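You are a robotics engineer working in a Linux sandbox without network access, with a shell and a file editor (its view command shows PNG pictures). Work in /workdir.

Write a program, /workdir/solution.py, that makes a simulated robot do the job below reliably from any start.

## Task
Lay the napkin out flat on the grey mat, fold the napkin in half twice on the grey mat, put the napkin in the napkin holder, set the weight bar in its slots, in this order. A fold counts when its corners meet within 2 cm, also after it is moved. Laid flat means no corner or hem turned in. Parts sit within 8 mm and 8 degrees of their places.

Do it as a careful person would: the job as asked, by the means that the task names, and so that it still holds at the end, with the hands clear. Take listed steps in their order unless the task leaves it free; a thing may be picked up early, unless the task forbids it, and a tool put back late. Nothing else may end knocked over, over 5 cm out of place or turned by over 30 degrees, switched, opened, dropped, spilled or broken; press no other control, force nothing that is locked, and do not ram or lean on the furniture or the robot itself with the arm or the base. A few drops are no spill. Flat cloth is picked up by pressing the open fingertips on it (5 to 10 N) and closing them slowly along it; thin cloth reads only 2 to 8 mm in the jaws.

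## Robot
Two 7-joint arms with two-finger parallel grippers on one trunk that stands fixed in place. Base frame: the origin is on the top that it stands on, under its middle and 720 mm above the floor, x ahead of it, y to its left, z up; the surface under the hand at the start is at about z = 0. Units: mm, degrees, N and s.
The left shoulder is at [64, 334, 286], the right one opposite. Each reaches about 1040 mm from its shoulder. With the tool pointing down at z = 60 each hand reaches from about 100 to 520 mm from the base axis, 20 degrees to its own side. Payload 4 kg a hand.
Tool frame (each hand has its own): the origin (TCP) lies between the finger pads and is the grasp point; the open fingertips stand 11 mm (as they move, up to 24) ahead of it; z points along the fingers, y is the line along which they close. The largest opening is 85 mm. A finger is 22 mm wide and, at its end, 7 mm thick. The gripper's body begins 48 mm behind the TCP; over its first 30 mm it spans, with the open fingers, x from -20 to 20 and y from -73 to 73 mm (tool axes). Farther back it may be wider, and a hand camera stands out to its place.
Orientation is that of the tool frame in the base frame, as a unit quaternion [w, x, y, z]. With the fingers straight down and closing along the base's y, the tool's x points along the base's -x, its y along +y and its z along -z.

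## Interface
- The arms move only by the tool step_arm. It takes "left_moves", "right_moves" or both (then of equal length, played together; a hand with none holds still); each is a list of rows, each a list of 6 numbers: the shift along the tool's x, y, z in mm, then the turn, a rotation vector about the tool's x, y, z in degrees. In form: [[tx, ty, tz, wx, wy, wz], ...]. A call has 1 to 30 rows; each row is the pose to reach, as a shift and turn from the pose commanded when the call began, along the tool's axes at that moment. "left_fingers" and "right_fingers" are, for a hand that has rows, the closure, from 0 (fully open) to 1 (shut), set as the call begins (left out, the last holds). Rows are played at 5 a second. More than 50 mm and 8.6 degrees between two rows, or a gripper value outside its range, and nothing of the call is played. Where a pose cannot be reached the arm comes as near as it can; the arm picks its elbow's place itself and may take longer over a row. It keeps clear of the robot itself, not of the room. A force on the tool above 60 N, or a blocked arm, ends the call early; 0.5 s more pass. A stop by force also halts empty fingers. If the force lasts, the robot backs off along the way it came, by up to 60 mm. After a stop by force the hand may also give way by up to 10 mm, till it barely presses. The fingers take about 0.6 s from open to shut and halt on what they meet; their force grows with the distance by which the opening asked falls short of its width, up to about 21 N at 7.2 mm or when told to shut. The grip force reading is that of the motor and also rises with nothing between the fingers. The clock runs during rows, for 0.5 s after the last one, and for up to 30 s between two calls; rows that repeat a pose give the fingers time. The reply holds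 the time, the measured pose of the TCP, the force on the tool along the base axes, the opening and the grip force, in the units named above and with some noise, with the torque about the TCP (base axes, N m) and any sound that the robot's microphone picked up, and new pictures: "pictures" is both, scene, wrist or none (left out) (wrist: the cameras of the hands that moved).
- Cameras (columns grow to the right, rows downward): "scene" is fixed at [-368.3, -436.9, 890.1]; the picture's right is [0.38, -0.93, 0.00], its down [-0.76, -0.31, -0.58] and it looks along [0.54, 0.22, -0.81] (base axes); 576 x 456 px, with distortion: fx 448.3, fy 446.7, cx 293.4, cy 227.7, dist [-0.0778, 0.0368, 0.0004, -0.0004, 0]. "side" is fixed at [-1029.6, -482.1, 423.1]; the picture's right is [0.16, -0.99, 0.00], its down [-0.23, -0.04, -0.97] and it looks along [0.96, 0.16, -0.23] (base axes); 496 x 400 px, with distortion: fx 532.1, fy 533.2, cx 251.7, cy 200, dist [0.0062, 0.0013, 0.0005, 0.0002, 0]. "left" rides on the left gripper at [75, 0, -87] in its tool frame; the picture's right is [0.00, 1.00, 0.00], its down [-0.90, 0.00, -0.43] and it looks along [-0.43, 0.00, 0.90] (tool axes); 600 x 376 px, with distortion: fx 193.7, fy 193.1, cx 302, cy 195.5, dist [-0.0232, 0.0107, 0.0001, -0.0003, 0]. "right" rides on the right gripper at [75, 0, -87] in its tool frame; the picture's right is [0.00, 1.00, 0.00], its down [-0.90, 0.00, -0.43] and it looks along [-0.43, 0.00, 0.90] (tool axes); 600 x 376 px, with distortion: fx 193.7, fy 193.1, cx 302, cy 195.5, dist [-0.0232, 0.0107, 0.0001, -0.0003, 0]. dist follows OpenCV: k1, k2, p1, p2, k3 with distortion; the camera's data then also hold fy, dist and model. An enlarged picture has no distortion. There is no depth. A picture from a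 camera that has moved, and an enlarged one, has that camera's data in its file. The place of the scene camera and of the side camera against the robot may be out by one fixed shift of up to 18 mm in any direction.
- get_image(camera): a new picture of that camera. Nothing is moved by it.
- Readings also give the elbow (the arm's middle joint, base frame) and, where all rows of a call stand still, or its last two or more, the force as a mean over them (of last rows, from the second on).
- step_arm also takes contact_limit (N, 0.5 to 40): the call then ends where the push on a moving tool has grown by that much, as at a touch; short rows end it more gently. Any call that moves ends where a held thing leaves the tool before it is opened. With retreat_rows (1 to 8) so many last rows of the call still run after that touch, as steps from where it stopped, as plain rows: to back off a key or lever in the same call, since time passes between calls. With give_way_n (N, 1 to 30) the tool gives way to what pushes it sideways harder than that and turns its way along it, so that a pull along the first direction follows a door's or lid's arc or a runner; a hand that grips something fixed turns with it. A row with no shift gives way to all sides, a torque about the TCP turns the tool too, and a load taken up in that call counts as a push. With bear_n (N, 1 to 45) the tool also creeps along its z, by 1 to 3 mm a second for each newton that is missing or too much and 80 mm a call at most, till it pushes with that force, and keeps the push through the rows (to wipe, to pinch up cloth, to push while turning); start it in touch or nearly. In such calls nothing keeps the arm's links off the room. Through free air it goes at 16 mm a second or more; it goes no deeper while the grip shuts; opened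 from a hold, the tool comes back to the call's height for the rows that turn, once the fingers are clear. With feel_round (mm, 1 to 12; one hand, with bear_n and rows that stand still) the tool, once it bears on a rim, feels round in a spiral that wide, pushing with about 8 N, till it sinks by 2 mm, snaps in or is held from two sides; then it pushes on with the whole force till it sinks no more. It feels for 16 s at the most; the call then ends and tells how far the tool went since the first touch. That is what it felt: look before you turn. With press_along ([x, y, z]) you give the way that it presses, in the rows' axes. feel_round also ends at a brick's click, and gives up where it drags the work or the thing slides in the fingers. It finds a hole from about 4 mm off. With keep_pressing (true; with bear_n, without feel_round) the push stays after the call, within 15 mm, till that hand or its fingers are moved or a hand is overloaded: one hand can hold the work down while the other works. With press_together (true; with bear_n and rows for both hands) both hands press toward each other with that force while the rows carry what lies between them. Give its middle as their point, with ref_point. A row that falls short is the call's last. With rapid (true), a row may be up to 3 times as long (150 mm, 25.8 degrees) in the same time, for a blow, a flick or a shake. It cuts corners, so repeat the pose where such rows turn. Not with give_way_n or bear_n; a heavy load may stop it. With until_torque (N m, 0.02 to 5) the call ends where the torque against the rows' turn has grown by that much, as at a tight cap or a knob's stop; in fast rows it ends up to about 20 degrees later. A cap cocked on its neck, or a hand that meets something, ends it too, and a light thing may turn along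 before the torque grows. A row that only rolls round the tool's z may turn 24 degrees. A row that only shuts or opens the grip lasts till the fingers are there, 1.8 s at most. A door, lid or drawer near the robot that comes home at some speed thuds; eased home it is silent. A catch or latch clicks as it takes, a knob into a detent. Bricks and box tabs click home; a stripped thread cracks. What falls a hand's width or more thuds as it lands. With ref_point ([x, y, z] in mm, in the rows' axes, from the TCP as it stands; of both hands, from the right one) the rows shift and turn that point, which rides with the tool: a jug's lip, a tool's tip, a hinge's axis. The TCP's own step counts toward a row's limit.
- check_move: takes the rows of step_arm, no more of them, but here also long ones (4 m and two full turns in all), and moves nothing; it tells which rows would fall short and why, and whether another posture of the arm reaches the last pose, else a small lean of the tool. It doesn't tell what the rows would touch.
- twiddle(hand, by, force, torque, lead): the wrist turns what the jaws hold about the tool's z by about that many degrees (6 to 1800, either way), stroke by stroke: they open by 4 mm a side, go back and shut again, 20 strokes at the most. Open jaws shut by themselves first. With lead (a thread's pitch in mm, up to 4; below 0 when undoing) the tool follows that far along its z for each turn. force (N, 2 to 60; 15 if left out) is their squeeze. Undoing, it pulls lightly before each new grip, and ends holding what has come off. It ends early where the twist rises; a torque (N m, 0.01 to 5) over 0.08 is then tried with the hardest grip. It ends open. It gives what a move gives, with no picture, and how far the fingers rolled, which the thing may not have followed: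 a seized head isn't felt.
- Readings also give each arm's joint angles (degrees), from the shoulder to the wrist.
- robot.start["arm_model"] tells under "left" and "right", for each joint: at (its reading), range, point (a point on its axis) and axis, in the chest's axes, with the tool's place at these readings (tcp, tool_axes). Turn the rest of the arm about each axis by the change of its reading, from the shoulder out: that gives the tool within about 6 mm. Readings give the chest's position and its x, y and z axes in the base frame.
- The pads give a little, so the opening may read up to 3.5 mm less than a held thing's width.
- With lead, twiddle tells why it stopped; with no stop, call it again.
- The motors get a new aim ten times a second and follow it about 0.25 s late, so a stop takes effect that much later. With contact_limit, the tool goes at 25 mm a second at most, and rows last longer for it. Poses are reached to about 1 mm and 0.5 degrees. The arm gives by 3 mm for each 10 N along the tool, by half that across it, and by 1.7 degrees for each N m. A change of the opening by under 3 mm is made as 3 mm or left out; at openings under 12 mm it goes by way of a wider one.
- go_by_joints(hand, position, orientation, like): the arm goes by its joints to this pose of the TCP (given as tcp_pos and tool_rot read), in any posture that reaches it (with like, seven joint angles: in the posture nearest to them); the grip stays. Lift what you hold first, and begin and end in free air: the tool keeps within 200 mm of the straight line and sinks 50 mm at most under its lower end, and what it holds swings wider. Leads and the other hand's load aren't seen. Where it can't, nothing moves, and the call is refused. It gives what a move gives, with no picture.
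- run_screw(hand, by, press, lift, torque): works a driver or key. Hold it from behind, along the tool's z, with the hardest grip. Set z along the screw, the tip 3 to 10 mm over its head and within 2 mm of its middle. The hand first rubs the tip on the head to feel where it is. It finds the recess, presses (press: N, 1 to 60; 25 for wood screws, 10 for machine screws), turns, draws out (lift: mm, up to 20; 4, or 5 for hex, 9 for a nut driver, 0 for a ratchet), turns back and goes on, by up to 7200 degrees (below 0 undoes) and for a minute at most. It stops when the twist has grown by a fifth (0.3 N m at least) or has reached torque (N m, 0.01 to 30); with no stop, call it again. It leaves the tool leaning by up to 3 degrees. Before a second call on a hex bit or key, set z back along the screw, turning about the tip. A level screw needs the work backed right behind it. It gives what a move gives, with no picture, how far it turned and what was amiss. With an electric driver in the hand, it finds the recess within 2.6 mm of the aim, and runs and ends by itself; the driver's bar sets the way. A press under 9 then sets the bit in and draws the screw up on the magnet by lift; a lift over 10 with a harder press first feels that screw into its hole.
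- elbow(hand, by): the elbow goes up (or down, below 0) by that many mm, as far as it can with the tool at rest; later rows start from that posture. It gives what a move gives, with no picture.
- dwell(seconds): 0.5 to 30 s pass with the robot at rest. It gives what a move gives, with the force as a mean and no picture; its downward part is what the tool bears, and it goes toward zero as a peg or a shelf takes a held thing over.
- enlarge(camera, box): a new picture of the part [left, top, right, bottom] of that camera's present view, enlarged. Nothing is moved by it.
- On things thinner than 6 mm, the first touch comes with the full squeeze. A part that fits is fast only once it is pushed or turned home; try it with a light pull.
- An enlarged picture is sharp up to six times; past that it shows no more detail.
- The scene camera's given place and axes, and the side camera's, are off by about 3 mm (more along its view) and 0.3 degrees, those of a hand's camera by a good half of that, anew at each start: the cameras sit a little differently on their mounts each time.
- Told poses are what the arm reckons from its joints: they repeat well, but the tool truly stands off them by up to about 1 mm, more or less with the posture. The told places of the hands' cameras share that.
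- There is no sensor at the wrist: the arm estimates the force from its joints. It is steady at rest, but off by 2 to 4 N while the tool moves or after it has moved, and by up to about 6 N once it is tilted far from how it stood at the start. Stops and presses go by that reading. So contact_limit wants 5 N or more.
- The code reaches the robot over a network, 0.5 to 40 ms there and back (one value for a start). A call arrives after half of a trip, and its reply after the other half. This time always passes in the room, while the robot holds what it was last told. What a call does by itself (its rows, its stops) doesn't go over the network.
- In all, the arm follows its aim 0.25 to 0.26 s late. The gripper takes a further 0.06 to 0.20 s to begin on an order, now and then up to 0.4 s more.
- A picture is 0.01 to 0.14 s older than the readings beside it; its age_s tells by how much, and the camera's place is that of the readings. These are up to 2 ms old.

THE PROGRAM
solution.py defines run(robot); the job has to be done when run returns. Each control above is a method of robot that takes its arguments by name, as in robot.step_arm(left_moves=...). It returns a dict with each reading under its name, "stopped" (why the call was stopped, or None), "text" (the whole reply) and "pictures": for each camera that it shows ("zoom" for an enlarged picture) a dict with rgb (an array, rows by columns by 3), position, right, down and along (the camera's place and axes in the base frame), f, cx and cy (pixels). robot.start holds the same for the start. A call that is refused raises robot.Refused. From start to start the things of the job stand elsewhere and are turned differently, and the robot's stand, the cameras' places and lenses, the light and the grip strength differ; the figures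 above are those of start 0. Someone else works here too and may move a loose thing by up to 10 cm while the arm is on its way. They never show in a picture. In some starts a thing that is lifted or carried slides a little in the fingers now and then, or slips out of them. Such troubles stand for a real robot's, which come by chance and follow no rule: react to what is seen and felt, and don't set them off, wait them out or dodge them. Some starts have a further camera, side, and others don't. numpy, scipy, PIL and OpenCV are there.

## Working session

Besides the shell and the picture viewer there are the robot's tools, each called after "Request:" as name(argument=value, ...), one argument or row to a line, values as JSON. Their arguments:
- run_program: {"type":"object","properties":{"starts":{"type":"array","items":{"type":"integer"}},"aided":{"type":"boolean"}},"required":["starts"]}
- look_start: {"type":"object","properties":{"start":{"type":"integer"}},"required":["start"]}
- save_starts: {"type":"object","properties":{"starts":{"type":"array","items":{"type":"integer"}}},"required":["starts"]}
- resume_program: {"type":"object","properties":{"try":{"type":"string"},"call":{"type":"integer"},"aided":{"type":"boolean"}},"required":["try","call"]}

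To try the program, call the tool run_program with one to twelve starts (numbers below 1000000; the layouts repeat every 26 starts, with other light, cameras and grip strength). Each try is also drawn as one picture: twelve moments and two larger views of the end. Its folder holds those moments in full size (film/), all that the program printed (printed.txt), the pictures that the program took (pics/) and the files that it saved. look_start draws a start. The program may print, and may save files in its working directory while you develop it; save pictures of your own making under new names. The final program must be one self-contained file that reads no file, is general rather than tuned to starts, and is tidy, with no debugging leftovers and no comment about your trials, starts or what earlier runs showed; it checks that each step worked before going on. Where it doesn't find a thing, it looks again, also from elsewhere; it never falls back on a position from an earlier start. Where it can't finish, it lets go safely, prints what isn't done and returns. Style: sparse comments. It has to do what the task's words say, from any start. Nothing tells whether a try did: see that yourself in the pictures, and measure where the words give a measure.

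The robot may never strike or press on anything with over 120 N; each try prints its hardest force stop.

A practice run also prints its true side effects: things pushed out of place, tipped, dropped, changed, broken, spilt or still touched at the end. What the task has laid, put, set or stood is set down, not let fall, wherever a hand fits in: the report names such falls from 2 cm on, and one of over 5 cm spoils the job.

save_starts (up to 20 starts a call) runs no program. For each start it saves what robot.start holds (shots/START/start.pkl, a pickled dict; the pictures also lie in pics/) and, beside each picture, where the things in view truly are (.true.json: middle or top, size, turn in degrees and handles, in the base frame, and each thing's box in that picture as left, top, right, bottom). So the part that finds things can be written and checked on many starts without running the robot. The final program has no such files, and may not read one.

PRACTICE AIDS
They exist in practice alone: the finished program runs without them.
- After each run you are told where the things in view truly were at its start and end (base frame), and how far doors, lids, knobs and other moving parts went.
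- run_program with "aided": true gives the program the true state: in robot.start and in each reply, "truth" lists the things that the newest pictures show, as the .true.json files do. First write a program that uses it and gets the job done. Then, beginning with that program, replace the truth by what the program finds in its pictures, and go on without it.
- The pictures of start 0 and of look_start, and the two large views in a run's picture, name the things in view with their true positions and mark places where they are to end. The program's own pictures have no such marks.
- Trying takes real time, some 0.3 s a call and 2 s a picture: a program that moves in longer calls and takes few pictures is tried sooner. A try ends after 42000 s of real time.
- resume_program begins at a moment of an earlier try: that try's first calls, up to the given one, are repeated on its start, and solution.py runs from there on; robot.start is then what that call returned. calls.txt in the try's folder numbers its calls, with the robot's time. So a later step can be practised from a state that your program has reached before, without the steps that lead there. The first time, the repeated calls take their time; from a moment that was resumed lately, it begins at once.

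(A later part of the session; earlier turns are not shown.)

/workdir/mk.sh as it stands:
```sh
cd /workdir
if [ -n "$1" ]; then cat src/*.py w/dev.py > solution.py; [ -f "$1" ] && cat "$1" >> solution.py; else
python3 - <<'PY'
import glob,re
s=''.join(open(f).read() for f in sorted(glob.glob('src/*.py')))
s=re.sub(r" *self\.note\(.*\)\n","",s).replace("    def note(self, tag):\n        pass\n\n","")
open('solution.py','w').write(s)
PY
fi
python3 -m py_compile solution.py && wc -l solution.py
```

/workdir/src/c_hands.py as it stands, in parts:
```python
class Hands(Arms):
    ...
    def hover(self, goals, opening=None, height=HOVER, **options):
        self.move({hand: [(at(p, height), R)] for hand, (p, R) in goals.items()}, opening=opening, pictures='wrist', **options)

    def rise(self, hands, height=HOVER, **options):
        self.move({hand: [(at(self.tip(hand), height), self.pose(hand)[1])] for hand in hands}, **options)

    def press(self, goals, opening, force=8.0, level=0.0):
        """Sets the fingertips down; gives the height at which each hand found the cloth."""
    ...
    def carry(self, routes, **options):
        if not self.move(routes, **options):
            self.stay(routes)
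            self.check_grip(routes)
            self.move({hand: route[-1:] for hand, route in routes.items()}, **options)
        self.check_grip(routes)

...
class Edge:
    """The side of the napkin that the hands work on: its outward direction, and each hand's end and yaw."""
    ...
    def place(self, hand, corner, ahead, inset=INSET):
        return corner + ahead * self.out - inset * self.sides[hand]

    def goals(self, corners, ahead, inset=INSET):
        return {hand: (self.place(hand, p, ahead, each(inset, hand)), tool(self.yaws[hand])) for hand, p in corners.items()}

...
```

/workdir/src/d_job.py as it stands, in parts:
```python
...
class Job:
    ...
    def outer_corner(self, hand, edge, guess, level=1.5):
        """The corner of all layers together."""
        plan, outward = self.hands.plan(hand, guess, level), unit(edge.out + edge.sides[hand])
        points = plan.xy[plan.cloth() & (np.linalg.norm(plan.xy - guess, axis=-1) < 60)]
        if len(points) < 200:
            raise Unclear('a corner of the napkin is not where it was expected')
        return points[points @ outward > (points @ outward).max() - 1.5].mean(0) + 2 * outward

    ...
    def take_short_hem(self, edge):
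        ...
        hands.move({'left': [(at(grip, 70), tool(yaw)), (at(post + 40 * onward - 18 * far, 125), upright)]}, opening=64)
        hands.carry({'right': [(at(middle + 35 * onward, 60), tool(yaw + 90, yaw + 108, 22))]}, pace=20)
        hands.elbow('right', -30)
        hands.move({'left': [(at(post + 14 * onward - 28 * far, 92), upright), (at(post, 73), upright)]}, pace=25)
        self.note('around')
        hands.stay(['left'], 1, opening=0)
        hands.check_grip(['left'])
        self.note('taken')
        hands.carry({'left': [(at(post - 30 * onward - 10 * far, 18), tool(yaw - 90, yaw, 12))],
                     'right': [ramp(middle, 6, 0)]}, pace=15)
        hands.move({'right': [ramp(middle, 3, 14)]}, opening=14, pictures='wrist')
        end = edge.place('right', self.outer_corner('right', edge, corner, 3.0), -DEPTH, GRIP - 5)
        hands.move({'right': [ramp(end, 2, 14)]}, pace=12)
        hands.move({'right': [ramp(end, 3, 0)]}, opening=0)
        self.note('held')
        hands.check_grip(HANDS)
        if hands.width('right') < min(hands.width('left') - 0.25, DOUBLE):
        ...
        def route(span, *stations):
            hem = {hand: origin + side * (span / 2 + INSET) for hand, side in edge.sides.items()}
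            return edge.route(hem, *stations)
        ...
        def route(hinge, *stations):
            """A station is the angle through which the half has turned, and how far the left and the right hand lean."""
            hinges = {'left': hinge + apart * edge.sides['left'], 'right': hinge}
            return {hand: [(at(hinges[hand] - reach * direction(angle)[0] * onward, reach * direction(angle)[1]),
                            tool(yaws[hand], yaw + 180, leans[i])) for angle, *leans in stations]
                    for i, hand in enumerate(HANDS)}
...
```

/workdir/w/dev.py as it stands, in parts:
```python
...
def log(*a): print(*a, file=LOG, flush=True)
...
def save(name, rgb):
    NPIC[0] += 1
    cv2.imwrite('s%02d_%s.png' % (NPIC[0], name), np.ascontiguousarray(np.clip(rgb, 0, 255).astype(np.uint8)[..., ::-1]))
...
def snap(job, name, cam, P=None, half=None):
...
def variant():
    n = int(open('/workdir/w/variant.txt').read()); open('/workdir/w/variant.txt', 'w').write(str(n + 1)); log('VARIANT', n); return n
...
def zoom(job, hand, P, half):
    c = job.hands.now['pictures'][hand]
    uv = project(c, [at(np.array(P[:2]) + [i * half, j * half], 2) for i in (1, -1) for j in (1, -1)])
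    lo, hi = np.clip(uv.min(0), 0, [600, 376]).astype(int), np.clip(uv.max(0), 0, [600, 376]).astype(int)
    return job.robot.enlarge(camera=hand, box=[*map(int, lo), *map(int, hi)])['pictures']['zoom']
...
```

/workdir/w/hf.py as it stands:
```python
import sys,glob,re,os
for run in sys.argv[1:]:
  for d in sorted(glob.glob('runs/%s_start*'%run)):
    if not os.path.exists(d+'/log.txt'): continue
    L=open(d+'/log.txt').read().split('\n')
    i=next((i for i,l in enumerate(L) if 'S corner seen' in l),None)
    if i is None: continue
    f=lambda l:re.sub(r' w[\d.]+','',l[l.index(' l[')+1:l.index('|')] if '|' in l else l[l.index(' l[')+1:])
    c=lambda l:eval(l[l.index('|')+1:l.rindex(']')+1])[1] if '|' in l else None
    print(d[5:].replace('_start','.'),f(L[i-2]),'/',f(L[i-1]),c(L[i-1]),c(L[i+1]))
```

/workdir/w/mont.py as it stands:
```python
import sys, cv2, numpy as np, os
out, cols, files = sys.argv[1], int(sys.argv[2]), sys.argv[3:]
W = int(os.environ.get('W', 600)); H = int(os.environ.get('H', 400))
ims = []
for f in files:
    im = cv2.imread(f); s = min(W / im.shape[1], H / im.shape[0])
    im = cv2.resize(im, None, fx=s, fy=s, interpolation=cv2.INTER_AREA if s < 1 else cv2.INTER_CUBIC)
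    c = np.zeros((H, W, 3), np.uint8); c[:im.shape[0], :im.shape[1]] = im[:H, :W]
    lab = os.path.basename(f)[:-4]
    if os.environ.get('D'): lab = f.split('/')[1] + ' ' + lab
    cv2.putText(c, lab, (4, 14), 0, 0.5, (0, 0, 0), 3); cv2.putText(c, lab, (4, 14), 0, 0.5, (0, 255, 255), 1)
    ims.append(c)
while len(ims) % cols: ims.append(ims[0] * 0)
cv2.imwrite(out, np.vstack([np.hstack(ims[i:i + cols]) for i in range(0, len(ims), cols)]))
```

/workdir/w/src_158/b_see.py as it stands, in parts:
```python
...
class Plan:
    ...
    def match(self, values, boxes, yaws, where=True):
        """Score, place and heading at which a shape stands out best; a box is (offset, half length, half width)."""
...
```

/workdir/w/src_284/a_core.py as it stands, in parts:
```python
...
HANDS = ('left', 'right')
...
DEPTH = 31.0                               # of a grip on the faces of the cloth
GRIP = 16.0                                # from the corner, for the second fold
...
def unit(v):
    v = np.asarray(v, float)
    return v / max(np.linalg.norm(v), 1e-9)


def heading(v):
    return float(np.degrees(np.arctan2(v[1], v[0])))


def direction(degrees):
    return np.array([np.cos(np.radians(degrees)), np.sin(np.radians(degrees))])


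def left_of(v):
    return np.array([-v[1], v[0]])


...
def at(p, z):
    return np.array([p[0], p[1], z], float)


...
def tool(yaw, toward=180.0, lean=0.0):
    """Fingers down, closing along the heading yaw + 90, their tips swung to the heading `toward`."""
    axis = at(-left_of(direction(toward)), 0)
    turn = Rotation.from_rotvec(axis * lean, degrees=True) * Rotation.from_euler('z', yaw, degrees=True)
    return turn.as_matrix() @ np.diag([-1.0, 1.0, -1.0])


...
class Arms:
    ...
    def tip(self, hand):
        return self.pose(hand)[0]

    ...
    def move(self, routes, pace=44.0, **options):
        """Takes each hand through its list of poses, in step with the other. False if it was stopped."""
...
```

```bash
cd /workdir && awk '$2>214 && $2<232' runs/311_start225/calls.txt; python3 w/hf.py 264 240 | cut -c1-150; sed -n 1,60p w/e22.py; ls runs/311_start225/pics | head -30 | tr '\n' ' '
```

```text
115 215.6 s step_arm
116 217.9 s step_arm
117 219.5 s elbow
118 221.0 s step_arm
119 222.3 s step_arm
120 224.4 s step_arm
121 225.6 s step_arm
122 227.8 s step_arm
123 229.0 s step_arm
124 229.0 s get_image
125 230.3 s step_arm
126 231.8 s step_arm
264.199 l[241,-276,16] F[-2,-1,0] r[301,-276,14] F[4,2,5]  / l[239,-276,16] F[-6,1,0] r[305,-273,13] F[7,-2,4]  [392, -306, 1] [401, -289, 29]
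264.203 l[231,-285,17] F[0,-3,1] r[292,-282,12] F[5,3,5]  / l[229,-284,17] F[-3,1,1] r[296,-281,14] F[5,-1,4]  [388, -309, 1] [395, -294, 24]
264.229 l[230,-283,17] F[-2,-4,0] r[291,-282,13] F[2,4,4]  / l[228,-283,17] F[-4,-2,1] r[295,-281,13] F[5,1,3]  [382, -313, 2] [391, -298, 26]
264.260 l[231,-280,17] F[-2,-3,0] r[294,-279,13] F[6,-1,2]  / l[230,-279,17] F[-6,0,0] r[295,-277,14] F[8,-4,-1]  [387, -312, 3] [396, -298, 24]
264.261 l[232,-280,18] F[-2,-1,-1] r[295,-278,13] F[5,4,1]  / l[229,-279,17] F[-5,2,-1] r[295,-276,13] F[8,0,-1]  [388, -308, 2] [398, -292, 27]
264.270 l[230,-278,16] F[1,-6,1] r[289,-281,13] F[-1,5,3]  / l[231,-274,18] F[3,-7,0] r[290,-278,14] F[-4,6,0]  [383, -313, 4] [393, -289, 29]
264.272 l[239,-278,15] F[-1,0,1] r[301,-279,13] F[4,1,1]  / l[237,-279,17] F[-4,1,-1] r[303,-275,13] F[7,-2,-1]  [393, -310, 3] [406, -293, 21]
264.289 l[231,-282,16] F[-2,1,2] r[292,-282,14] F[2,3,4]  / l[229,-283,18] F[-4,2,0] r[295,-281,13] F[6,-1,2]  [383, -311, 1] [390, -298, 25]
264.290 l[234,-280,18] F[-4,-5,0] r[296,-279,14] F[4,4,4]  / l[231,-279,16] F[-6,0,0] r[297,-277,14] F[7,-2,2]  [388, -310, 3] [396, -294, 27]
264.291 l[236,-281,17] F[-2,-2,1] r[296,-281,14] F[3,3,5]  / l[233,-282,17] F[-4,-1,0] r[299,-278,13] F[7,1,1]  [389, -307, 1] [396, -291, 26]
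264.296 l[232,-272,16] F[2,-6,-1] r[291,-276,13] F[0,6,4]  / l[234,-270,18] F[4,-6,0] r[291,-273,14] F[-3,6,1]  [386, -309, 1] [395, -294, 24]
264.298 l[241,-278,16] F[1,-1,0] r[300,-278,13] F[4,2,4]  / l[238,-279,17] F[-3,2,0] r[304,-276,14] F[7,-3,3]  [391, -309, 5] [399, -293, 30]
240.240 l[226,-279,15] F[-3,-2,3] r[289,-280,13] F[3,-1,2]  / l[223,-280,17] F[-6,5,4] r[290,-278,14] F[8,-5,0]  [380, -314, 2] [393, -301, 21]
240.241 l[241,-276,17] F[3,-9,0] r[300,-279,13] F[-1,7,1]  / l[242,-273,18] F[5,-10,-1] r[300,-276,13] F[-4,7,1]  [392, -310, 2] [403, -295, 26]
240.242 l[231,-281,18] F[-2,0,0] r[294,-279,13] F[5,4,1]  / l[230,-280,17] F[-4,3,1] r[294,-278,13] F[8,1,1]  [384, -314, 1] [395, -297, 26]
240.243 l[233,-281,18] F[-2,-1,-1] r[296,-278,13] F[3,2,2]  / l[231,-280,17] F[-5,1,0] r[297,-277,13] F[5,-1,2]  [389, -309, 1] [398, -294, 23]
240.244 l[232,-279,18] F[-2,-4,1] r[294,-276,13] F[3,5,0]  / l[231,-278,18] F[-4,-1,0] r[296,-277,13] F[6,0,1]  [383, -312, 3] [392, -297, 28]
240.245 l[231,-273,17] F[-3,-2,2] r[294,-274,14] F[4,1,2]  / l[230,-272,17] F[-4,0,1] r[294,-272,13] F[5,-2,1]  [387, -312, 4] [399, -296, 24]
240.246 l[231,-283,17] F[-2,-1,1] r[290,-282,13] F[2,3,2]  / l[229,-283,17] F[-5,2,1] r[295,-282,13] F[5,-1,1]  [383, -312, 1] [388, -299, 26]
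240.247 l[235,-273,15] F[-1,-6,-1] r[293,-277,13] F[-1,6,6]  / l[236,-269,17] F[1,-5,-2] r[293,-274,13] F[-4,4,3]  [387, -310, 2] [385, -302, 31]
240.248 l[232,-283,16] F[-2,-1,1] r[294,-282,13] F[0,3,3]  / l[231,-283,17] F[-5,0,1] r[296,-280,14] F[5,-1,-2]  [389, -310, 2] [396, -296, 27]
240.249 l[237,-279,17] F[-1,-2,0] r[299,-277,13] F[3,3,3]  / l[236,-278,17] F[-2,0,2] r[302,-276,13] F[6,-1,1]  [392, -310, 1] [400, -295, 26]
240.250 l[232,-283,18] F[-3,-3,0] r[297,-283,14] F[4,6,2]  / l[232,-282,17] F[-4,2,0] r[296,-280,13] F[6,0,0]  [393, -311, 1] [401, -296, 22]
240.251 l[233,-274,17] F[1,-4,3] r[296,-274,13] F[4,2,1]  / l[232,-274,16] F[-4,2,1] r[298,-273,13] F[7,-1,1]  [388, -309, 2] [399, -293, 25]

class Enough(BaseException): pass
def _stop(self): raise Enough
Job.put_away = _stop
_run = run
def run(robot):
    try: _run(robot)
    except Enough: pass
000_left.json 000_left.png 000_right.json 000_right.png 000_scene.json 000_scene.png 000_side.json 000_side.png 005_zoom.json 005_zoom.png 006_right.json 006_right.png 009_right.json 009_right.png 013_right.json 013_right.png 014_scene.json 014_scene.png 021_zoom.json 021_zoom.png 022_right.json 022_right.png 024_right.json 024_right.png 028_right.json 028_right.png 039_zoom.json 039_zoom.png 040_left.json 040_left.png 
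```

```bash
cd /workdir && cat > w/e45.py <<'E'

NOTES = ()
VARS = eval(open('/workdir/w/vars.txt').read())
def run(robot):
    self = Job(robot); hands = self.hands; hands.shut = dict.fromkeys(HANDS, True)
    lean, out, roll = VARS[variant() % len(VARS)]
    near_left, near_right, far_right, far_left = np.array([[223., 72], [232, -314], [415, -303], [410, 82]])
    onward = unit(far_left + near_left - far_right - near_right); yaw = heading(onward); corner = far_right
    edge = Edge(-onward, left_of(onward), {'left': yaw - 90, 'right': yaw + 90}); far = edge.sides['right']
    R = tool(yaw + 90, yaw, 47)
    def ramp(p, z, opening): return at(p, z + 6) + opening / 2 * R[:, 1] * np.sign(R[2, 1]), R
    middle = hands.tip('right')[:2] - 35 * onward; post = middle - 49 * far + 32 * onward
    R2 = Rotation.from_rotvec(roll * at(onward, 0), degrees=True).as_matrix() @ R
    log(R2[:, 2])
    hands.carry({'left': [(at(post - 30 * onward - out * far, 18), tool(yaw - 90, yaw, lean))],
                 'right': [(ramp(middle, 6, 0)[0], R2)]}, pace=15)
    hands.move({'right': [(ramp(middle, 3, 14)[0], R2)]}, opening=14, pictures='wrist')
    end = edge.place('right', self.outer_corner('right', edge, corner, 3.0), -DEPTH, GRIP - 5)
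    snap(self, 'sc', 'scene', (265, -320, 90), 130)
    hands.move({'right': [ramp(end, 2, 14)]}, pace=12)
    hands.move({'right': [ramp(end, 3, 0)]}, opening=0)
E
echo "[(12,10,0),(2,10,0),(4,10,6),(0,10,6)]" > w/vars.txt; echo 0 > w/variant.txt; sh mk.sh w/e45.py
```

```text
1562 solution.py
```

Request:
resume_program(
  try="311_start225",
  call=119,
  aided=true,
)

```text
start 225: the program ran to its end; ended at 229 s after 6 calls; force stops 0; side effects: nh napkin is still touched; picture: runs/312_start225/film.png
truly, at the start (base frame, mm): napkin middle [255.0, -62.0, 9.0], its own corners [[172.0, 120.0, 8.0], [97.0, -141.0, 1.0], [232.0, -210.0, 8.0], [345.0, 53.0, 9.0]], 54% lying open; grey mat top [182.0, -180.0, 0.0], turned -90.0 degrees; napkin holder top [100.0, -580.0, 4.0], turned -90.0 degrees; weight bar middle [300.0, -514.0, 17.0], turned -86.0 degrees
truly, at the end (base frame, mm): napkin middle [301.0, -124.0, 3.0], its own corners [[397.0, 59.0, 1.0], [358.0, -311.0, 12.0], [364.0, -304.0, 27.0], [400.0, 61.0, 1.0]], 47% lying open; grey mat top [182.0, -180.0, 0.0], turned -90.0 degrees; napkin holder top [100.0, -580.0, 4.0], turned -90.0 degrees; weight bar middle [598.0, -570.0, 17.0], turned 90.0 degrees; fittings case leaflet middle [404.0, -480.0, -172.0], turned -90.0 degrees; napkin holder middle [100.0, -580.0, 21.0], turned -90.0 degrees; display turntable leaflet middle [604.0, -180.0, -172.0], turned -90.0 degrees
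```

Request:
resume_program(
  try="311_start225",
  call=119,
  aided=true,
)

```text
start 225: the program ran to its end; ended at 229 s after 6 calls; force stops 0; side effects: nh napkin is still touched; picture: runs/313_start225/film.png
truly, at the start (base frame, mm): napkin middle [255.0, -62.0, 9.0], its own corners [[172.0, 120.0, 8.0], [97.0, -141.0, 1.0], [232.0, -210.0, 8.0], [345.0, 53.0, 9.0]], 54% lying open; grey mat top [182.0, -180.0, 0.0], turned -90.0 degrees; napkin holder top [100.0, -580.0, 4.0], turned -90.0 degrees; weight bar middle [300.0, -514.0, 17.0], turned -86.0 degrees
truly, at the end (base frame, mm): napkin middle [312.0, -121.0, 3.0], its own corners [[407.0, 62.0, 1.0], [394.0, -294.0, 24.0], [400.0, -292.0, 24.0], [410.0, 67.0, 1.0]], 49% lying open; grey mat top [182.0, -180.0, 0.0], turned -90.0 degrees; napkin holder top [100.0, -580.0, 4.0], turned -90.0 degrees; weight bar middle [598.0, -570.0, 17.0], turned 90.0 degrees; fittings case leaflet middle [404.0, -480.0, -172.0], turned -90.0 degrees; napkin holder middle [100.0, -580.0, 21.0], turned -90.0 degrees; display turntable leaflet middle [604.0, -180.0, -172.0], turned -90.0 degrees
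```

Request:
resume_program(
  try="311_start225",
  call=119,
  aided=true,
)

```text
start 225: the program ran to its end; ended at 229 s after 6 calls; force stops 0; side effects: nh napkin is still touched; picture: runs/314_start225/film.png
truly, at the start (base frame, mm): napkin middle [255.0, -62.0, 9.0], its own corners [[172.0, 120.0, 8.0], [97.0, -141.0, 1.0], [232.0, -210.0, 8.0], [345.0, 53.0, 9.0]], 54% lying open; grey mat top [182.0, -180.0, 0.0], turned -90.0 degrees; napkin holder top [100.0, -580.0, 4.0], turned -90.0 degrees; weight bar middle [300.0, -514.0, 17.0], turned -86.0 degrees
truly, at the end (base frame, mm): napkin middle [312.0, -121.0, 3.0], its own corners [[407.0, 62.0, 1.0], [389.0, -300.0, 30.0], [395.0, -299.0, 31.0], [410.0, 68.0, 1.0]], 49% lying open; grey mat top [182.0, -180.0, 0.0], turned -90.0 degrees; napkin holder top [100.0, -580.0, 4.0], turned -90.0 degrees; weight bar middle [598.0, -570.0, 17.0], turned 90.0 degrees; fittings case leaflet middle [404.0, -480.0, -172.0], turned -90.0 degrees; napkin holder middle [100.0, -580.0, 21.0], turned -90.0 degrees; display turntable leaflet middle [604.0, -180.0, -172.0], turned -90.0 degrees
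```

Request:
resume_program(
  try="311_start225",
  call=119,
  aided=true,
)

```text
start 225: the program ran to its end; ended at 229 s after 6 calls; force stops 0; side effects: nh napkin is still touched; picture: runs/315_start225/film.png
truly, at the start (base frame, mm): napkin middle [255.0, -62.0, 9.0], its own corners [[172.0, 120.0, 8.0], [97.0, -141.0, 1.0], [232.0, -210.0, 8.0], [345.0, 53.0, 9.0]], 54% lying open; grey mat top [182.0, -180.0, 0.0], turned -90.0 degrees; napkin holder top [100.0, -580.0, 4.0], turned -90.0 degrees; weight bar middle [300.0, -514.0, 17.0], turned -86.0 degrees
truly, at the end (base frame, mm): napkin middle [312.0, -123.0, 3.0], its own corners [[407.0, 62.0, 2.0], [388.0, -302.0, 31.0], [394.0, -301.0, 31.0], [411.0, 65.0, 1.0]], 49% lying open; grey mat top [182.0, -180.0, 0.0], turned -90.0 degrees; napkin holder top [100.0, -580.0, 4.0], turned -90.0 degrees; weight bar middle [598.0, -570.0, 17.0], turned 90.0 degrees; fittings case leaflet middle [404.0, -480.0, -172.0], turned -90.0 degrees; napkin holder middle [100.0, -580.0, 21.0], turned -90.0 degrees; display turntable leaflet middle [604.0, -180.0, -172.0], turned -90.0 degrees
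```

```bash
cd /workdir; for r in 312 313 314 315; do cut -c1-170 runs/${r}_*/log.txt | cut -c 24- ; done; D=1 W=400 H=320 python3 w/mont.py w/m0.png 4 runs/31[2-5]_*/s*sc.png
```

```text
6 -0.68199836]
 r522 l[236,-277,16] F[2,-6,1] w2.1 r[294,-280,13] F[-1,9,8] w2.1 | [[407,61,1],[386,-313,4],[395,-308,5],[410,66,1]] 0.49 42.0
 r530 l[236,-273,17] F[4,-6,0] w2.1 r[296,-278,13] F[-2,7,3] w12.0 | [[407,61,1],[386,-313,2],[394,-308,1],[410,66,1]] 0.49 43.0
 -306.6] true [[386,-313,2],[394,-308,1]]
 r545 l[237,-281,19] F[-1,3,-1] w2.1 r[384,-274,16] F[0,1,2] w14.0 | [[397,59,1],[359,-310,12],[370,-306,24],[400,61,1]] 0.47 45.0
 r552 l[237,-281,18] F[-1,2,-1] w2.1 r[379,-276,9] F[0,2,4] w1.6 | [[397,59,1],[358,-311,12],[364,-304,27],[400,61,1]] 0.47 45.0

6 -0.68199836]
 r22 l[239,-281,18] F[3,0,1] w2.1 r[297,-281,12] F[-2,3,4] w2.1 | [[407,62,1],[387,-313,3],[398,-307,2],[410,67,1]] 0.49 45.0
 r29 l[237,-281,18] F[0,0,0] w2.1 r[297,-278,14] F[2,0,0] w14.0 | [[407,62,1],[388,-313,2],[397,-309,1],[410,67,1]] 0.5 45.0
 -306.2] true [[388,-313,2],[397,-309,1]]
 r44 l[237,-281,18] F[0,0,0] w2.1 r[384,-270,14] F[0,0,2] w14.0 | [[407,62,1],[395,-280,30],[400,-278,30],[410,67,1]] 0.48 45.0
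 r51 l[237,-281,18] F[0,0,0] w2.1 r[384,-276,8] F[1,1,2] w2.1 | [[407,62,1],[394,-294,24],[400,-292,24],[410,67,1]] 0.49 45.0

-0.6782623]
 r22 l[239,-281,18] F[3,0,2] w2.1 r[296,-281,12] F[-3,3,3] w2.1 | [[407,63,1],[388,-313,3],[399,-306,1],[410,68,1]] 0.5 45.0
 r29 l[237,-281,18] F[0,1,1] w2.1 r[297,-278,13] F[2,0,0] w14.0 | [[407,62,1],[388,-313,2],[396,-309,1],[410,68,1]] 0.5 45.0
 -306.9] true [[388,-313,2],[396,-309,1]]
 r42 l[237,-281,18] F[0,1,1] w2.1 r[384,-272,14] F[0,1,2] w14.0 | [[407,62,1],[388,-299,31],[394,-299,31],[410,68,1]] 0.49 45.0
 r49 l[237,-281,18] F[0,1,1] w2.1 r[384,-276,9] F[1,1,3] w2.1 | [[407,62,1],[389,-300,30],[395,-299,31],[410,68,1]] 0.49 45.0

-0.6782623]
 r18 l[239,-281,19] F[3,0,1] w2.1 r[295,-281,12] F[-3,3,3] w2.1 | [[406,63,1],[388,-313,3],[400,-306,1],[410,68,1]] 0.5 46.0
 r24 l[237,-281,18] F[0,1,0] w2.1 r[298,-278,14] F[2,0,0] w14.0 | [[406,63,1],[388,-313,2],[396,-309,1],[410,68,1]] 0.49 45.0
 -306.9] true [[388,-313,2],[396,-309,1]]
 r35 l[237,-281,18] F[0,1,0] w2.1 r[384,-271,13] F[1,0,1] w14.0 | [[406,63,1],[389,-300,32],[394,-300,31],[410,68,1]] 0.49 45.0
 r41 l[237,-281,18] F[0,1,0] w2.1 r[384,-276,8] F[0,2,3] w2.1 | [[407,62,2],[388,-302,31],[394,-301,31],[411,65,1]] 0.49 45.0
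```

View /workdir/w/m0.png

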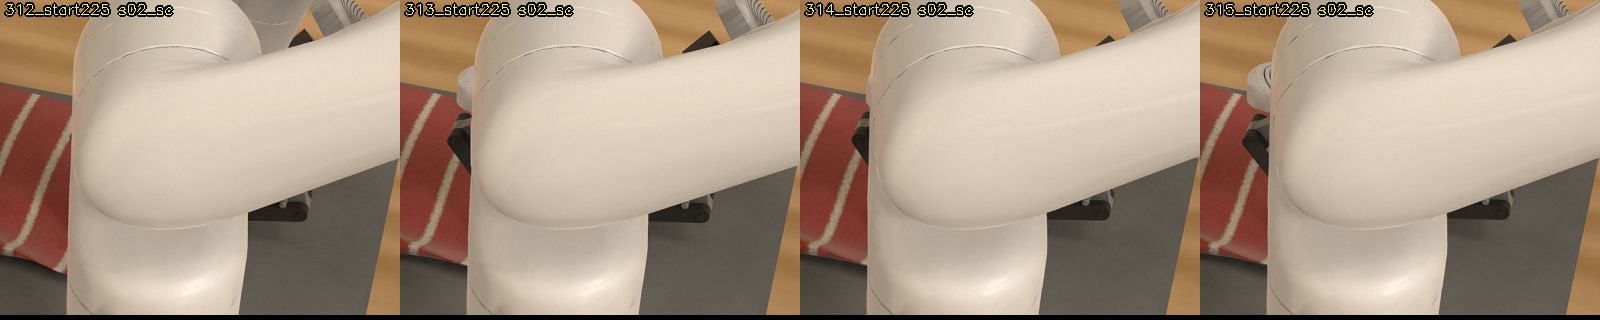

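```bash
cd /workdir && sed -i "s/(at(post - 30 \* onward - 10 \* far, 18), tool(yaw - 90, yaw, 12))/(at(post - 30 * onward - 10 * far, 18), tool(yaw - 90, yaw, 2))/" src/d_job.py && grep -n "post - 30" src/d_job.py
python3 - <<'E'
import glob,re,collections
import numpy as np
S=collections.defaultdict(list)
for d in sorted(glob.glob('runs/311_start*')):
    if d.endswith('225'): continue
    k=collections.Counter()
    for l in open(d+'/log.txt'):
        m=re.match(r'(\S+):\d+\s+t([\d.]+) r\d+ l(\[.*?\]) F(\[.*?\]) w\S+ r(\[.*?\]) F(\[.*?\])',l)
        if not m: continue
        n=m[1]; k[n]+=1
        for h,p,F in (('l',m[3],m[4]),('r',m[5],m[6])):
            F=np.array(eval(F)); f=np.hypot(*F[:2])
            if f>6.5: S[(n,h,int(eval(p)[2]//20*20))].append((round(f),d[-3:],m[2]))
for k,v in sorted(S.items()): print(k,len(v),max(v))
E
n=$(grep -n "X lay" runs/311_start210/log.txt | head -1 | cut -d: -f1); sed -n "$((n-16)),$((n+20))p" runs/311_start210/log.txt | grep -v CORNER | cut -c1-190; D=1 W=260 H=260 python3 w/mont.py w/m0.png 6 runs/311_start210/s1[1-9]_*.png runs/311_start210/s2[0-3]_*.png
```

```text
161:        hands.carry({'left': [(at(post - 30 * onward - 10 * far, 18), tool(yaw - 90, yaw, 2))],
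('drag', 'r', 0) 2 (9, '245', '117.3')
('take_short_', 'l', 0) 9 (16, '285', '202.7')
('take_short_', 'r', 0) 7 (16, '285', '202.7')
('take_short_', 'r', 20) 2 (8, '217', '206.9')
press:3          t158.4 r311 l[417,59,3] F[0,4,0] w37.7 r[384,-301,1] F[0,1,1] w38.0 | [[59,89,1],[26,-280,1],[397,-309,1],[432,65,2]] 0.98 5.0
press:2          t159.3 r315 l[417,60,-1] F[0,5,9] w38.3 r[384,-301,-1] F[0,1,2] w37.7 | [[59,89,1],[26,-280,1],[397,-309,1],[432,65,2]] 0.98 5.0
press:2          t160.2 r319 l[417,60,-1] F[0,5,7] w38.0 r[384,-301,-1] F[0,1,9] w38.0 | [[59,89,1],[26,-280,1],[397,-309,1],[432,65,2]] 0.98 5.0
pinch:1          t161.3 r326 l[416,58,1] F[-3,1,8] w2.0 r[383,-301,1] F[-2,0,9] w2.0 | [[76,96,1],[41,-280,1],[382,-306,1],[417,60,1]] 0.97 15.0
  P take_corners first_fold left 1.78 2.00 6.7 2.0
  P take_corners first_fold right 1.54 2.00 8.7 2.0
take_corner:3    t162.4 r333 l[406,60,37] F[1,1,-1] w2.0 r[373,-300,38] F[1,0,1] w2.0 | [[76,96,1],[41,-280,1],[373,-305,38],[407,62,37]] 0.94 53.0
first_fold:4     t163.9 r342 l[383,70,170] F[0,0,-1] w2.0 r[383,-293,170] F[-1,2,2] w2.0 | [[140,76,1],[134,-295,1],[384,-298,169],[384,72,170]] 0.69 184.0
lay_lower_h:8    t166.0 r353 l[468,71,372] F[-2,1,0] w2.0 r[467,-292,372] F[-1,0,2] w2.0 | [[518,74,30],[519,-299,32],[467,-298,372],[469,73,371]] 0.16 386.0
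lay_lower_h:5    t167.5 r361 l[371,71,330] F[2,2,-2] w2.0 r[371,-293,330] F[0,1,1] w2.0 | [[414,75,1],[418,-298,1],[371,-298,329],[372,72,329]] 0.16 344.0
lay_lower_h:12   t170.6 r378 l[154,70,140] F[1,2,1] w2.0 r[153,-294,140] F[0,1,2] w2.0 | [[405,74,10],[408,-297,9],[153,-299,140],[154,72,139]] 0.7 154.0
lay_lower_h:6    t172.3 r389 l[274,71,110] F[-1,1,0] w2.0 r[274,-292,111] F[-1,2,1] w2.0 | [[405,74,9],[408,-297,9],[274,-297,110],[275,72,108]] 0.52 125.0
  X lay 8s [[13,-4],[16,3]]
first_fold:4     t173.7 r398 l[331,82,62] F[-1,0,0] w2.0 r[333,-283,61] F[-1,2,3] w2.0 | [[405,74,9],[408,-297,9],[333,-288,61],[332,83,59]] 0.51 76.0
first_fold:3     t174.9 r404 l[365,81,39] F[0,2,0] w2.0 r[382,-282,40] F[0,0,2] w2.0 | [[406,74,9],[408,-297,9],[382,-287,40],[366,82,37]] 0.48 55.0
first_fold:1     t176.0 r411 l[364,82,39] F[0,2,-1] w49.9 r[381,-282,40] F[0,0,2] w2.0 | [[408,74,1],[408,-297,9],[382,-288,40],[395,78,1]] 0.5 55.0
first_fold:1     t177.3 r415 l[364,82,39] F[0,2,-1] w49.9 r[381,-282,40] F[0,0,2] w50.5 | [[408,75,1],[410,-298,1],[411,-288,2],[394,79,2]] 0.51 17.0
pat_down:1       t178.1 r416 l[386,78,51] F[-1,1,-1] w49.9 r[387,-280,50] F[0,-1,2] w50.5 | [[408,75,1],[410,-298,1],[411,-288,2],[394,79,2]] 0.51 17.0
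pat_down:1       t179.2 r417 l[386,78,50] F[-1,1,-1] w0.0 r[387,-280,50] F[0,-1,2] w0.0 | [[408,75,1],[410,-298,1],[411,-288,2],[394,79,2]] 0.51 17.0
pat_down:11      t181.9 r422 l[386,82,30] F[0,1,-2] w0.0 r[387,-280,50] F[0,-1,2] w0.0 | [[407,75,2],[410,-298,1],[411,-288,2],[394,81,5]] 0.51 17.0
press:2          t182.9 r425 l[385,79,3] F[0,1,1] w0.0 r[387,-280,4] F[0,0,1] w0.0 | [[406,76,1],[409,-298,8],[421,-288,1],[392,82,2]] 0.51 16.0
press:2          t183.9 r430 l[385,78,2] F[0,1,4] w0.0 r[387,-280,1] F[-1,0,5] w0.0 | [[406,76,0],[410,-298,1],[421,-288,1],[392,82,1]] 0.51 16.0
rise:2           t184.8 r432 l[386,79,74] F[1,1,-1] w0.0 r[387,-280,75] F[-1,0,0] w0.0 | [[406,76,1],[409,-298,7],[421,-288,1],[391,81,2]] 0.51 16.0
hover:2          t185.7 r434 l[393,81,110] F[-1,1,-2] w85.3 r[396,-234,110] F[-2,0,2] w85.3 | [[406,76,1],[409,-298,7],[421,-288,1],[391,81,2]] 0.51 16.0
  U f0 l est-guess [1, 12] err [18, 7] stripe 39.29571175844247
  U f0 r est-guess [12, 10] err [0, -1] stripe 33.73687414352208
clear_hands:1    t186.5 r434 l[393,81,130] F[1,2,-1] w85.3 r[395,-234,130] F[0,0,1] w85.3 | [[406,76,1],[409,-298,7],[421,-288,1],[391,81,2]] 0.51 16.0
swing right [-28.3, 15.6, -0.4, 94.4, 0.1, 70.2, -62.2] 189.6
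swing left [35.9, 15.0, -5.9, 69.6, -7.5, 87.7, 48.3] 192.2
```

View /workdir/w/m0.png

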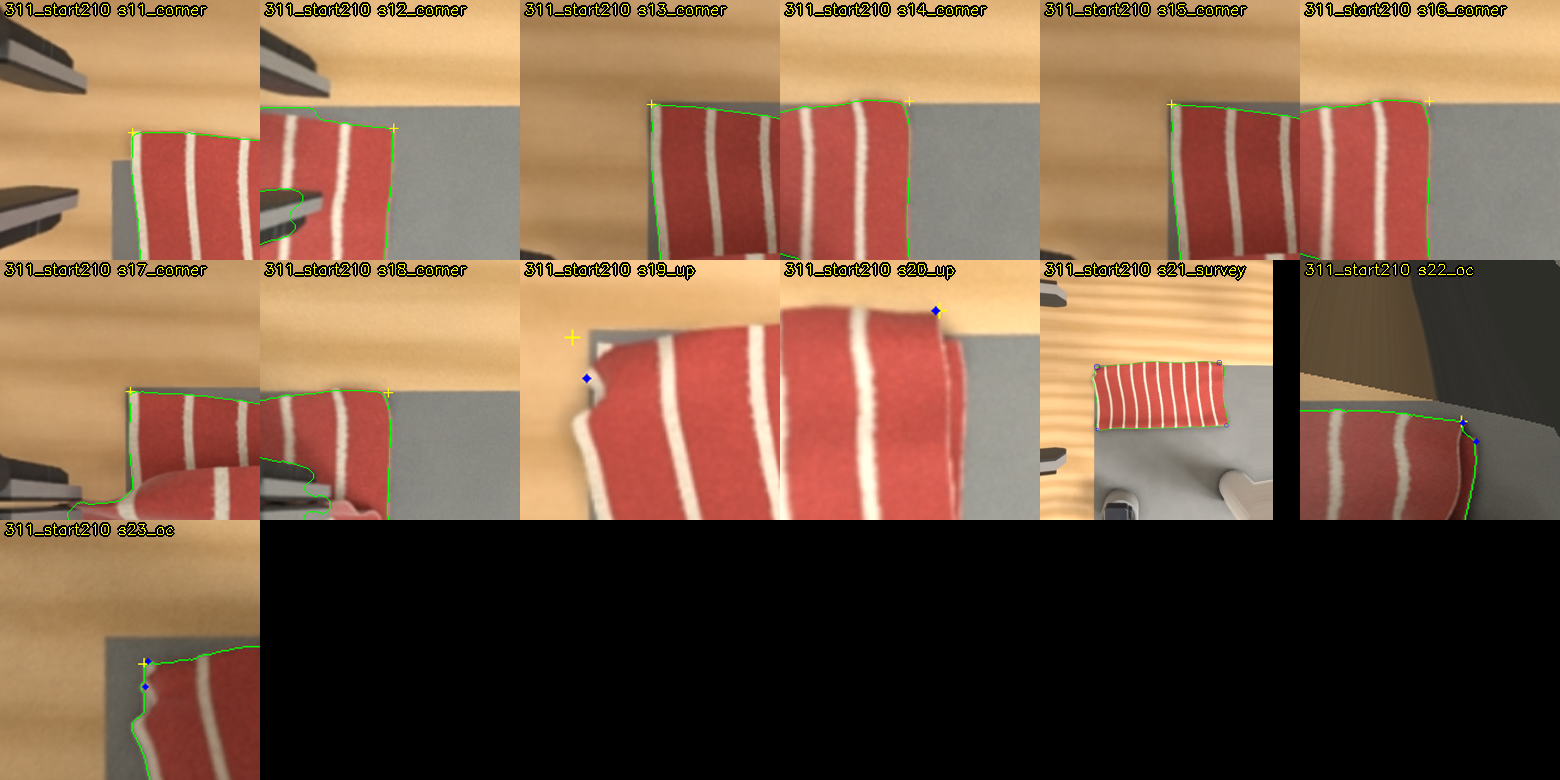

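```bash
cd /workdir && awk '$2>175 && $2<180' runs/311_start210/calls.txt; for d in runs/311_start*; do n=$(grep -n "^pat_down:1 " $d/log.txt | head -1 | cut -d: -f1); python3 - $d $n <<'E'
import sys,re,numpy as np
L=open(sys.argv[1]+'/log.txt').read().split('\n'); n=int(sys.argv[2])-1
c=lambda l:np.array(eval(l[l.index('|')+1:l.rindex(']')+1]))
e=next(i for i in range(n,n+12) if L[i].startswith('hover'))
print(sys.argv[1][-3:],'held',c(L[n-3])[3]-c(L[n-3])[0],'rel',c(L[n])[3]-c(L[n])[0],'brushed',c(L[n+2])[3]-c(L[n+2])[0],'end',c(L[e])[3]-c(L[e])[0])
E
done
cat > w/e46.py <<'E'

NOTES = ()
VARS = eval(open('/workdir/w/vars.txt').read())
def run(robot):
    self = Job(robot); hands = self.hands
    edge = Edge(direction(0), direction(90), dict.fromkeys(HANDS, 90))
    corners = {h: hands.tip(h)[:2] + 22 * edge.out + 10 * edge.sides[h] for h in HANDS}
    pats = edge.goals(corners, -22, 10)
    def pic():
        hands.hover(edge.goals({'left': corners['left']}, -15, -5), 0, 70)
        p = corners['left'] - [15, 10]; save('z', zoom(self, 'left', p, 40)['rgb'])
    st = VARS[variant() % len(VARS)]
    if st[0] == 'p': pic(); st = st[1:]
    hands.move(edge.route({'left': corners['left']}, *st), pace=12)
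    pic()
    hands.press({'left': pats['left']}, 0, 6.0, 2.0); hands.rise(HANDS)
    pic()
E
echo "[('p',(12,30,0),(12,9,0),(-22,9,0),(-22,30,0)),((12,30,0),(12,6,0),(-22,6,0),(-22,30,0)),((12,30,0),(12,8,0),(-42,8,0),(-42,30,0))]" > w/vars.txt; echo 0 > w/variant.txt; sh mk.sh w/e46.py
```

```text
88 176.0 s step_arm
89 177.3 s step_arm
90 178.1 s step_arm
91 179.2 s step_arm
210 held [-40   8  28] rel [-14   4   1] brushed [-13   6   3] end [-15   5   1]
217 held [-39   6  29] rel [2 5 0] brushed [2 5 0] end [3 5 0]
224 held [-40   7  27] rel [1 7 0] brushed [-1  7  1] end [2 6 0]
225 held [-40   8  29] rel [4 6 0] brushed [4 6 0] end [4 6 0]
241 held [-40   8  31] rel [1 6 1] brushed [-5  6  3] end [2 6 0]
245 held [-43   8  35] rel [0 6 0] brushed [0 6 0] end [1 5 0]
249 held [-44   9  32] rel [0 7 1] brushed [0 7 1] end [-1  8  1]
260 held [-43   9  28] rel [1 6 1] brushed [1 6 1] end [1 6 1]
272 held [-41   8  32] rel [ 5  6 -1] brushed [ 5  6 -1] end [ 5  6 -1]
279 held [-40   9  29] rel [ 6  6 -1] brushed [ 6  6 -1] end [ 7  6 -1]
285 held [-38   8  29] rel [ 6  7 -2] brushed [ 6  7 -2] end [ 7  7 -2]
291 held [-43   8  32] rel [-6  7  2] brushed [-7  9  3] end [-1  9  1]
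1558 solution.py
```

Request:
resume_program(
  try="311_start210",
  call=91,
  aided=true,
)

```text
start 210: the program ran to its end; ended at 187 s after 10 calls; force stops 0; side effects: none; picture: runs/316_start210/film.png
truly, at the start (base frame, mm): napkin middle [209.0, -63.0, 10.0], its own corners [[65.0, 79.0, 1.0], [72.0, -196.0, 1.0], [211.0, -198.0, 12.0], [352.0, 112.0, 24.0]], 56% lying open; grey mat top [182.0, -180.0, 0.0], turned -90.0 degrees; napkin holder top [100.0, -580.0, 4.0], turned -90.0 degrees; weight bar middle [273.0, -563.0, 17.0], turned -83.0 degrees; napkin holder middle [100.0, -580.0, 21.0], turned -90.0 degrees
truly, at the end (base frame, mm): napkin middle [340.0, 49.0, 15.0], its own corners [[385.0, 85.0, 1.0], [273.0, -66.0, 1.0], [415.0, 6.0, 3.0], [367.0, 90.0, 24.0]], 27% lying open; grey mat top [182.0, -180.0, 0.0], turned -90.0 degrees; napkin holder top [100.0, -580.0, 4.0], turned -90.0 degrees; weight bar middle [600.0, -571.0, 17.0], turned 90.0 degrees; plate rack leaflet middle [404.0, 120.0, -172.0], turned -90.0 degrees; fittings case leaflet middle [404.0, -480.0, -172.0], turned -90.0 degrees; napkin holder middle [100.0, -580.0, 21.0], turned -90.0 degrees
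```

Request:
resume_program(
  try="311_start210",
  call=91,
  aided=true,
)

```text
start 210: the program ran to its end; ended at 186 s after 8 calls; force stops 0; side effects: none; picture: runs/317_start210/film.png
truly, at the start (base frame, mm): napkin middle [209.0, -63.0, 10.0], its own corners [[65.0, 79.0, 1.0], [72.0, -196.0, 1.0], [211.0, -198.0, 12.0], [352.0, 112.0, 24.0]], 56% lying open; grey mat top [182.0, -180.0, 0.0], turned -90.0 degrees; napkin holder top [100.0, -580.0, 4.0], turned -90.0 degrees; weight bar middle [273.0, -563.0, 17.0], turned -83.0 degrees; napkin holder middle [100.0, -580.0, 21.0], turned -90.0 degrees
truly, at the end (base frame, mm): napkin middle [339.0, 50.0, 15.0], its own corners [[378.0, 90.0, 1.0], [276.0, -69.0, 1.0], [415.0, 11.0, 3.0], [369.0, 85.0, 21.0]], 26% lying open; grey mat top [182.0, -180.0, 0.0], turned -90.0 degrees; napkin holder top [100.0, -580.0, 4.0], turned -90.0 degrees; weight bar middle [600.0, -571.0, 17.0], turned 90.0 degrees; plate rack leaflet middle [404.0, 120.0, -172.0], turned -90.0 degrees; fittings case leaflet middle [404.0, -480.0, -172.0], turned -90.0 degrees; napkin holder middle [100.0, -580.0, 21.0], turned -90.0 degrees
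```

Request:
resume_program(
  try="311_start210",
  call=91,
  aided=true,
)

```text
start 210: the program ran to its end; ended at 187 s after 8 calls; force stops 0; side effects: none; picture: runs/318_start210/film.png
truly, at the start (base frame, mm): napkin middle [209.0, -63.0, 10.0], its own corners [[65.0, 79.0, 1.0], [72.0, -196.0, 1.0], [211.0, -198.0, 12.0], [352.0, 112.0, 24.0]], 56% lying open; grey mat top [182.0, -180.0, 0.0], turned -90.0 degrees; napkin holder top [100.0, -580.0, 4.0], turned -90.0 degrees; weight bar middle [273.0, -563.0, 17.0], turned -83.0 degrees; napkin holder middle [100.0, -580.0, 21.0], turned -90.0 degrees
truly, at the end (base frame, mm): napkin middle [330.0, 48.0, 15.0], its own corners [[371.0, 88.0, 1.0], [274.0, -77.0, 1.0], [414.0, 11.0, 2.0], [358.0, 79.0, 27.0]], 27% lying open; grey mat top [182.0, -180.0, 0.0], turned -90.0 degrees; napkin holder top [100.0, -580.0, 4.0], turned -90.0 degrees; weight bar middle [600.0, -571.0, 17.0], turned 90.0 degrees; plate rack leaflet middle [404.0, 120.0, -172.0], turned -90.0 degrees; fittings case leaflet middle [404.0, -480.0, -172.0], turned -90.0 degrees; napkin holder middle [100.0, -580.0, 21.0], turned -90.0 degrees
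```

```bash
cd /workdir; for r in 316 317 318; do grep "^hover" runs/${r}_*/log.txt | sed 's/.*|//' ; echo; done; D=1 W=300 H=300 python3 w/mont.py w/m0.png 4 runs/31[6-8]_*/s*z.png
```

```text
 [[391,87,1],[271,-57,1],[416,3,5],[373,88,31]] 0.26 55.0
 [[387,86,1],[273,-66,1],[415,6,4],[369,91,31]] 0.26 56.0
 [[385,85,1],[273,-66,1],[415,6,3],[367,90,24]] 0.27 56.0

 [[375,91,1],[276,-69,1],[410,8,5],[367,88,32]] 0.26 55.0
 [[378,90,1],[276,-69,1],[415,11,3],[369,85,21]] 0.26 55.0

 [[370,89,1],[275,-77,1],[408,10,4],[358,81,35]] 0.27 55.0
 [[371,88,1],[274,-77,1],[414,11,2],[358,79,27]] 0.27 55.0
```

View /workdir/w/m0.png

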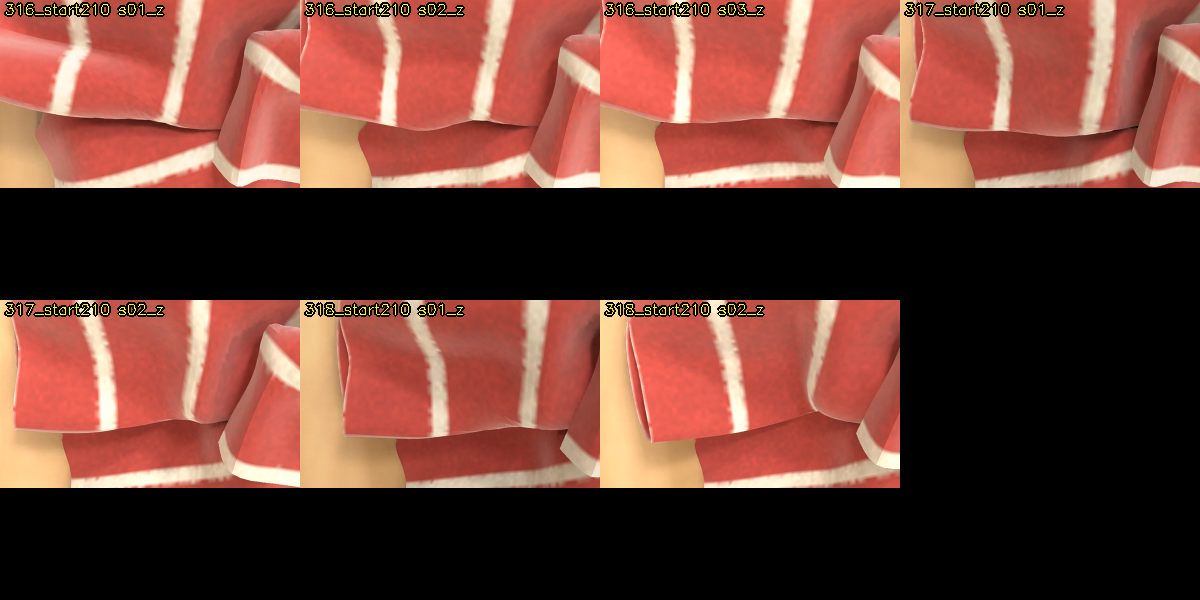

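```bash
cd /workdir && for d in runs/2{09,16,24,40,58,64}_start*; do n=$(grep -n "^pat_down:1 " $d/log.txt | head -1 | cut -d: -f1); [ -n "$n" ] && python3 - $d $n <<'E'
import sys,re,numpy as np
L=open(sys.argv[1]+'/log.txt').read().split('\n'); n=int(sys.argv[2])-1
c=lambda l:np.array(eval(l[l.index('|')+1:l.rindex(']')+1]))
e=next(i for i in range(n,n+12) if L[i].startswith('hover'))
if (c(L[n])[3]-c(L[n])[0])[0]<-4: print(sys.argv[1][5:],L[n+1].split()[1],'held',c(L[n-3])[3]-c(L[n-3])[0],'rel',c(L[n])[3]-c(L[n])[0],'brushed',c(L[n+2])[3]-c(L[n+2])[0],'end',c(L[e])[3]-c(L[e])[0])
E
done; grep -c . runs/316_*/calls.txt; ls runs/316_*/film
```

```text
101
00_0s.png
01_12s.png
02_30s.png
03_48s.png
04_61s.png
05_80s.png
06_91s.png
07_113s.png
08_130s.png
09_150s.png
10_177s.png
11_187s.pngTraceback (most recent call last):
  File "<stdin>", line 5, in <module>
  File "<stdin>", line 3, in <lambda>
ValueError: substring not found
Traceback (most recent call last):
  File "<stdin>", line 5, in <module>
  File "<stdin>", line 3, in <lambda>
ValueError: substring not found
Traceback (most recent call last):
  File "<stdin>", line 5, in <module>
  File "<stdin>", line 3, in <lambda>
ValueError: substring not found
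Traceback (most recent call last):
  File "<stdin>", line 5, in <module>
  File "<stdin>", line 3, in <lambda>
ValueError: substring not found
```

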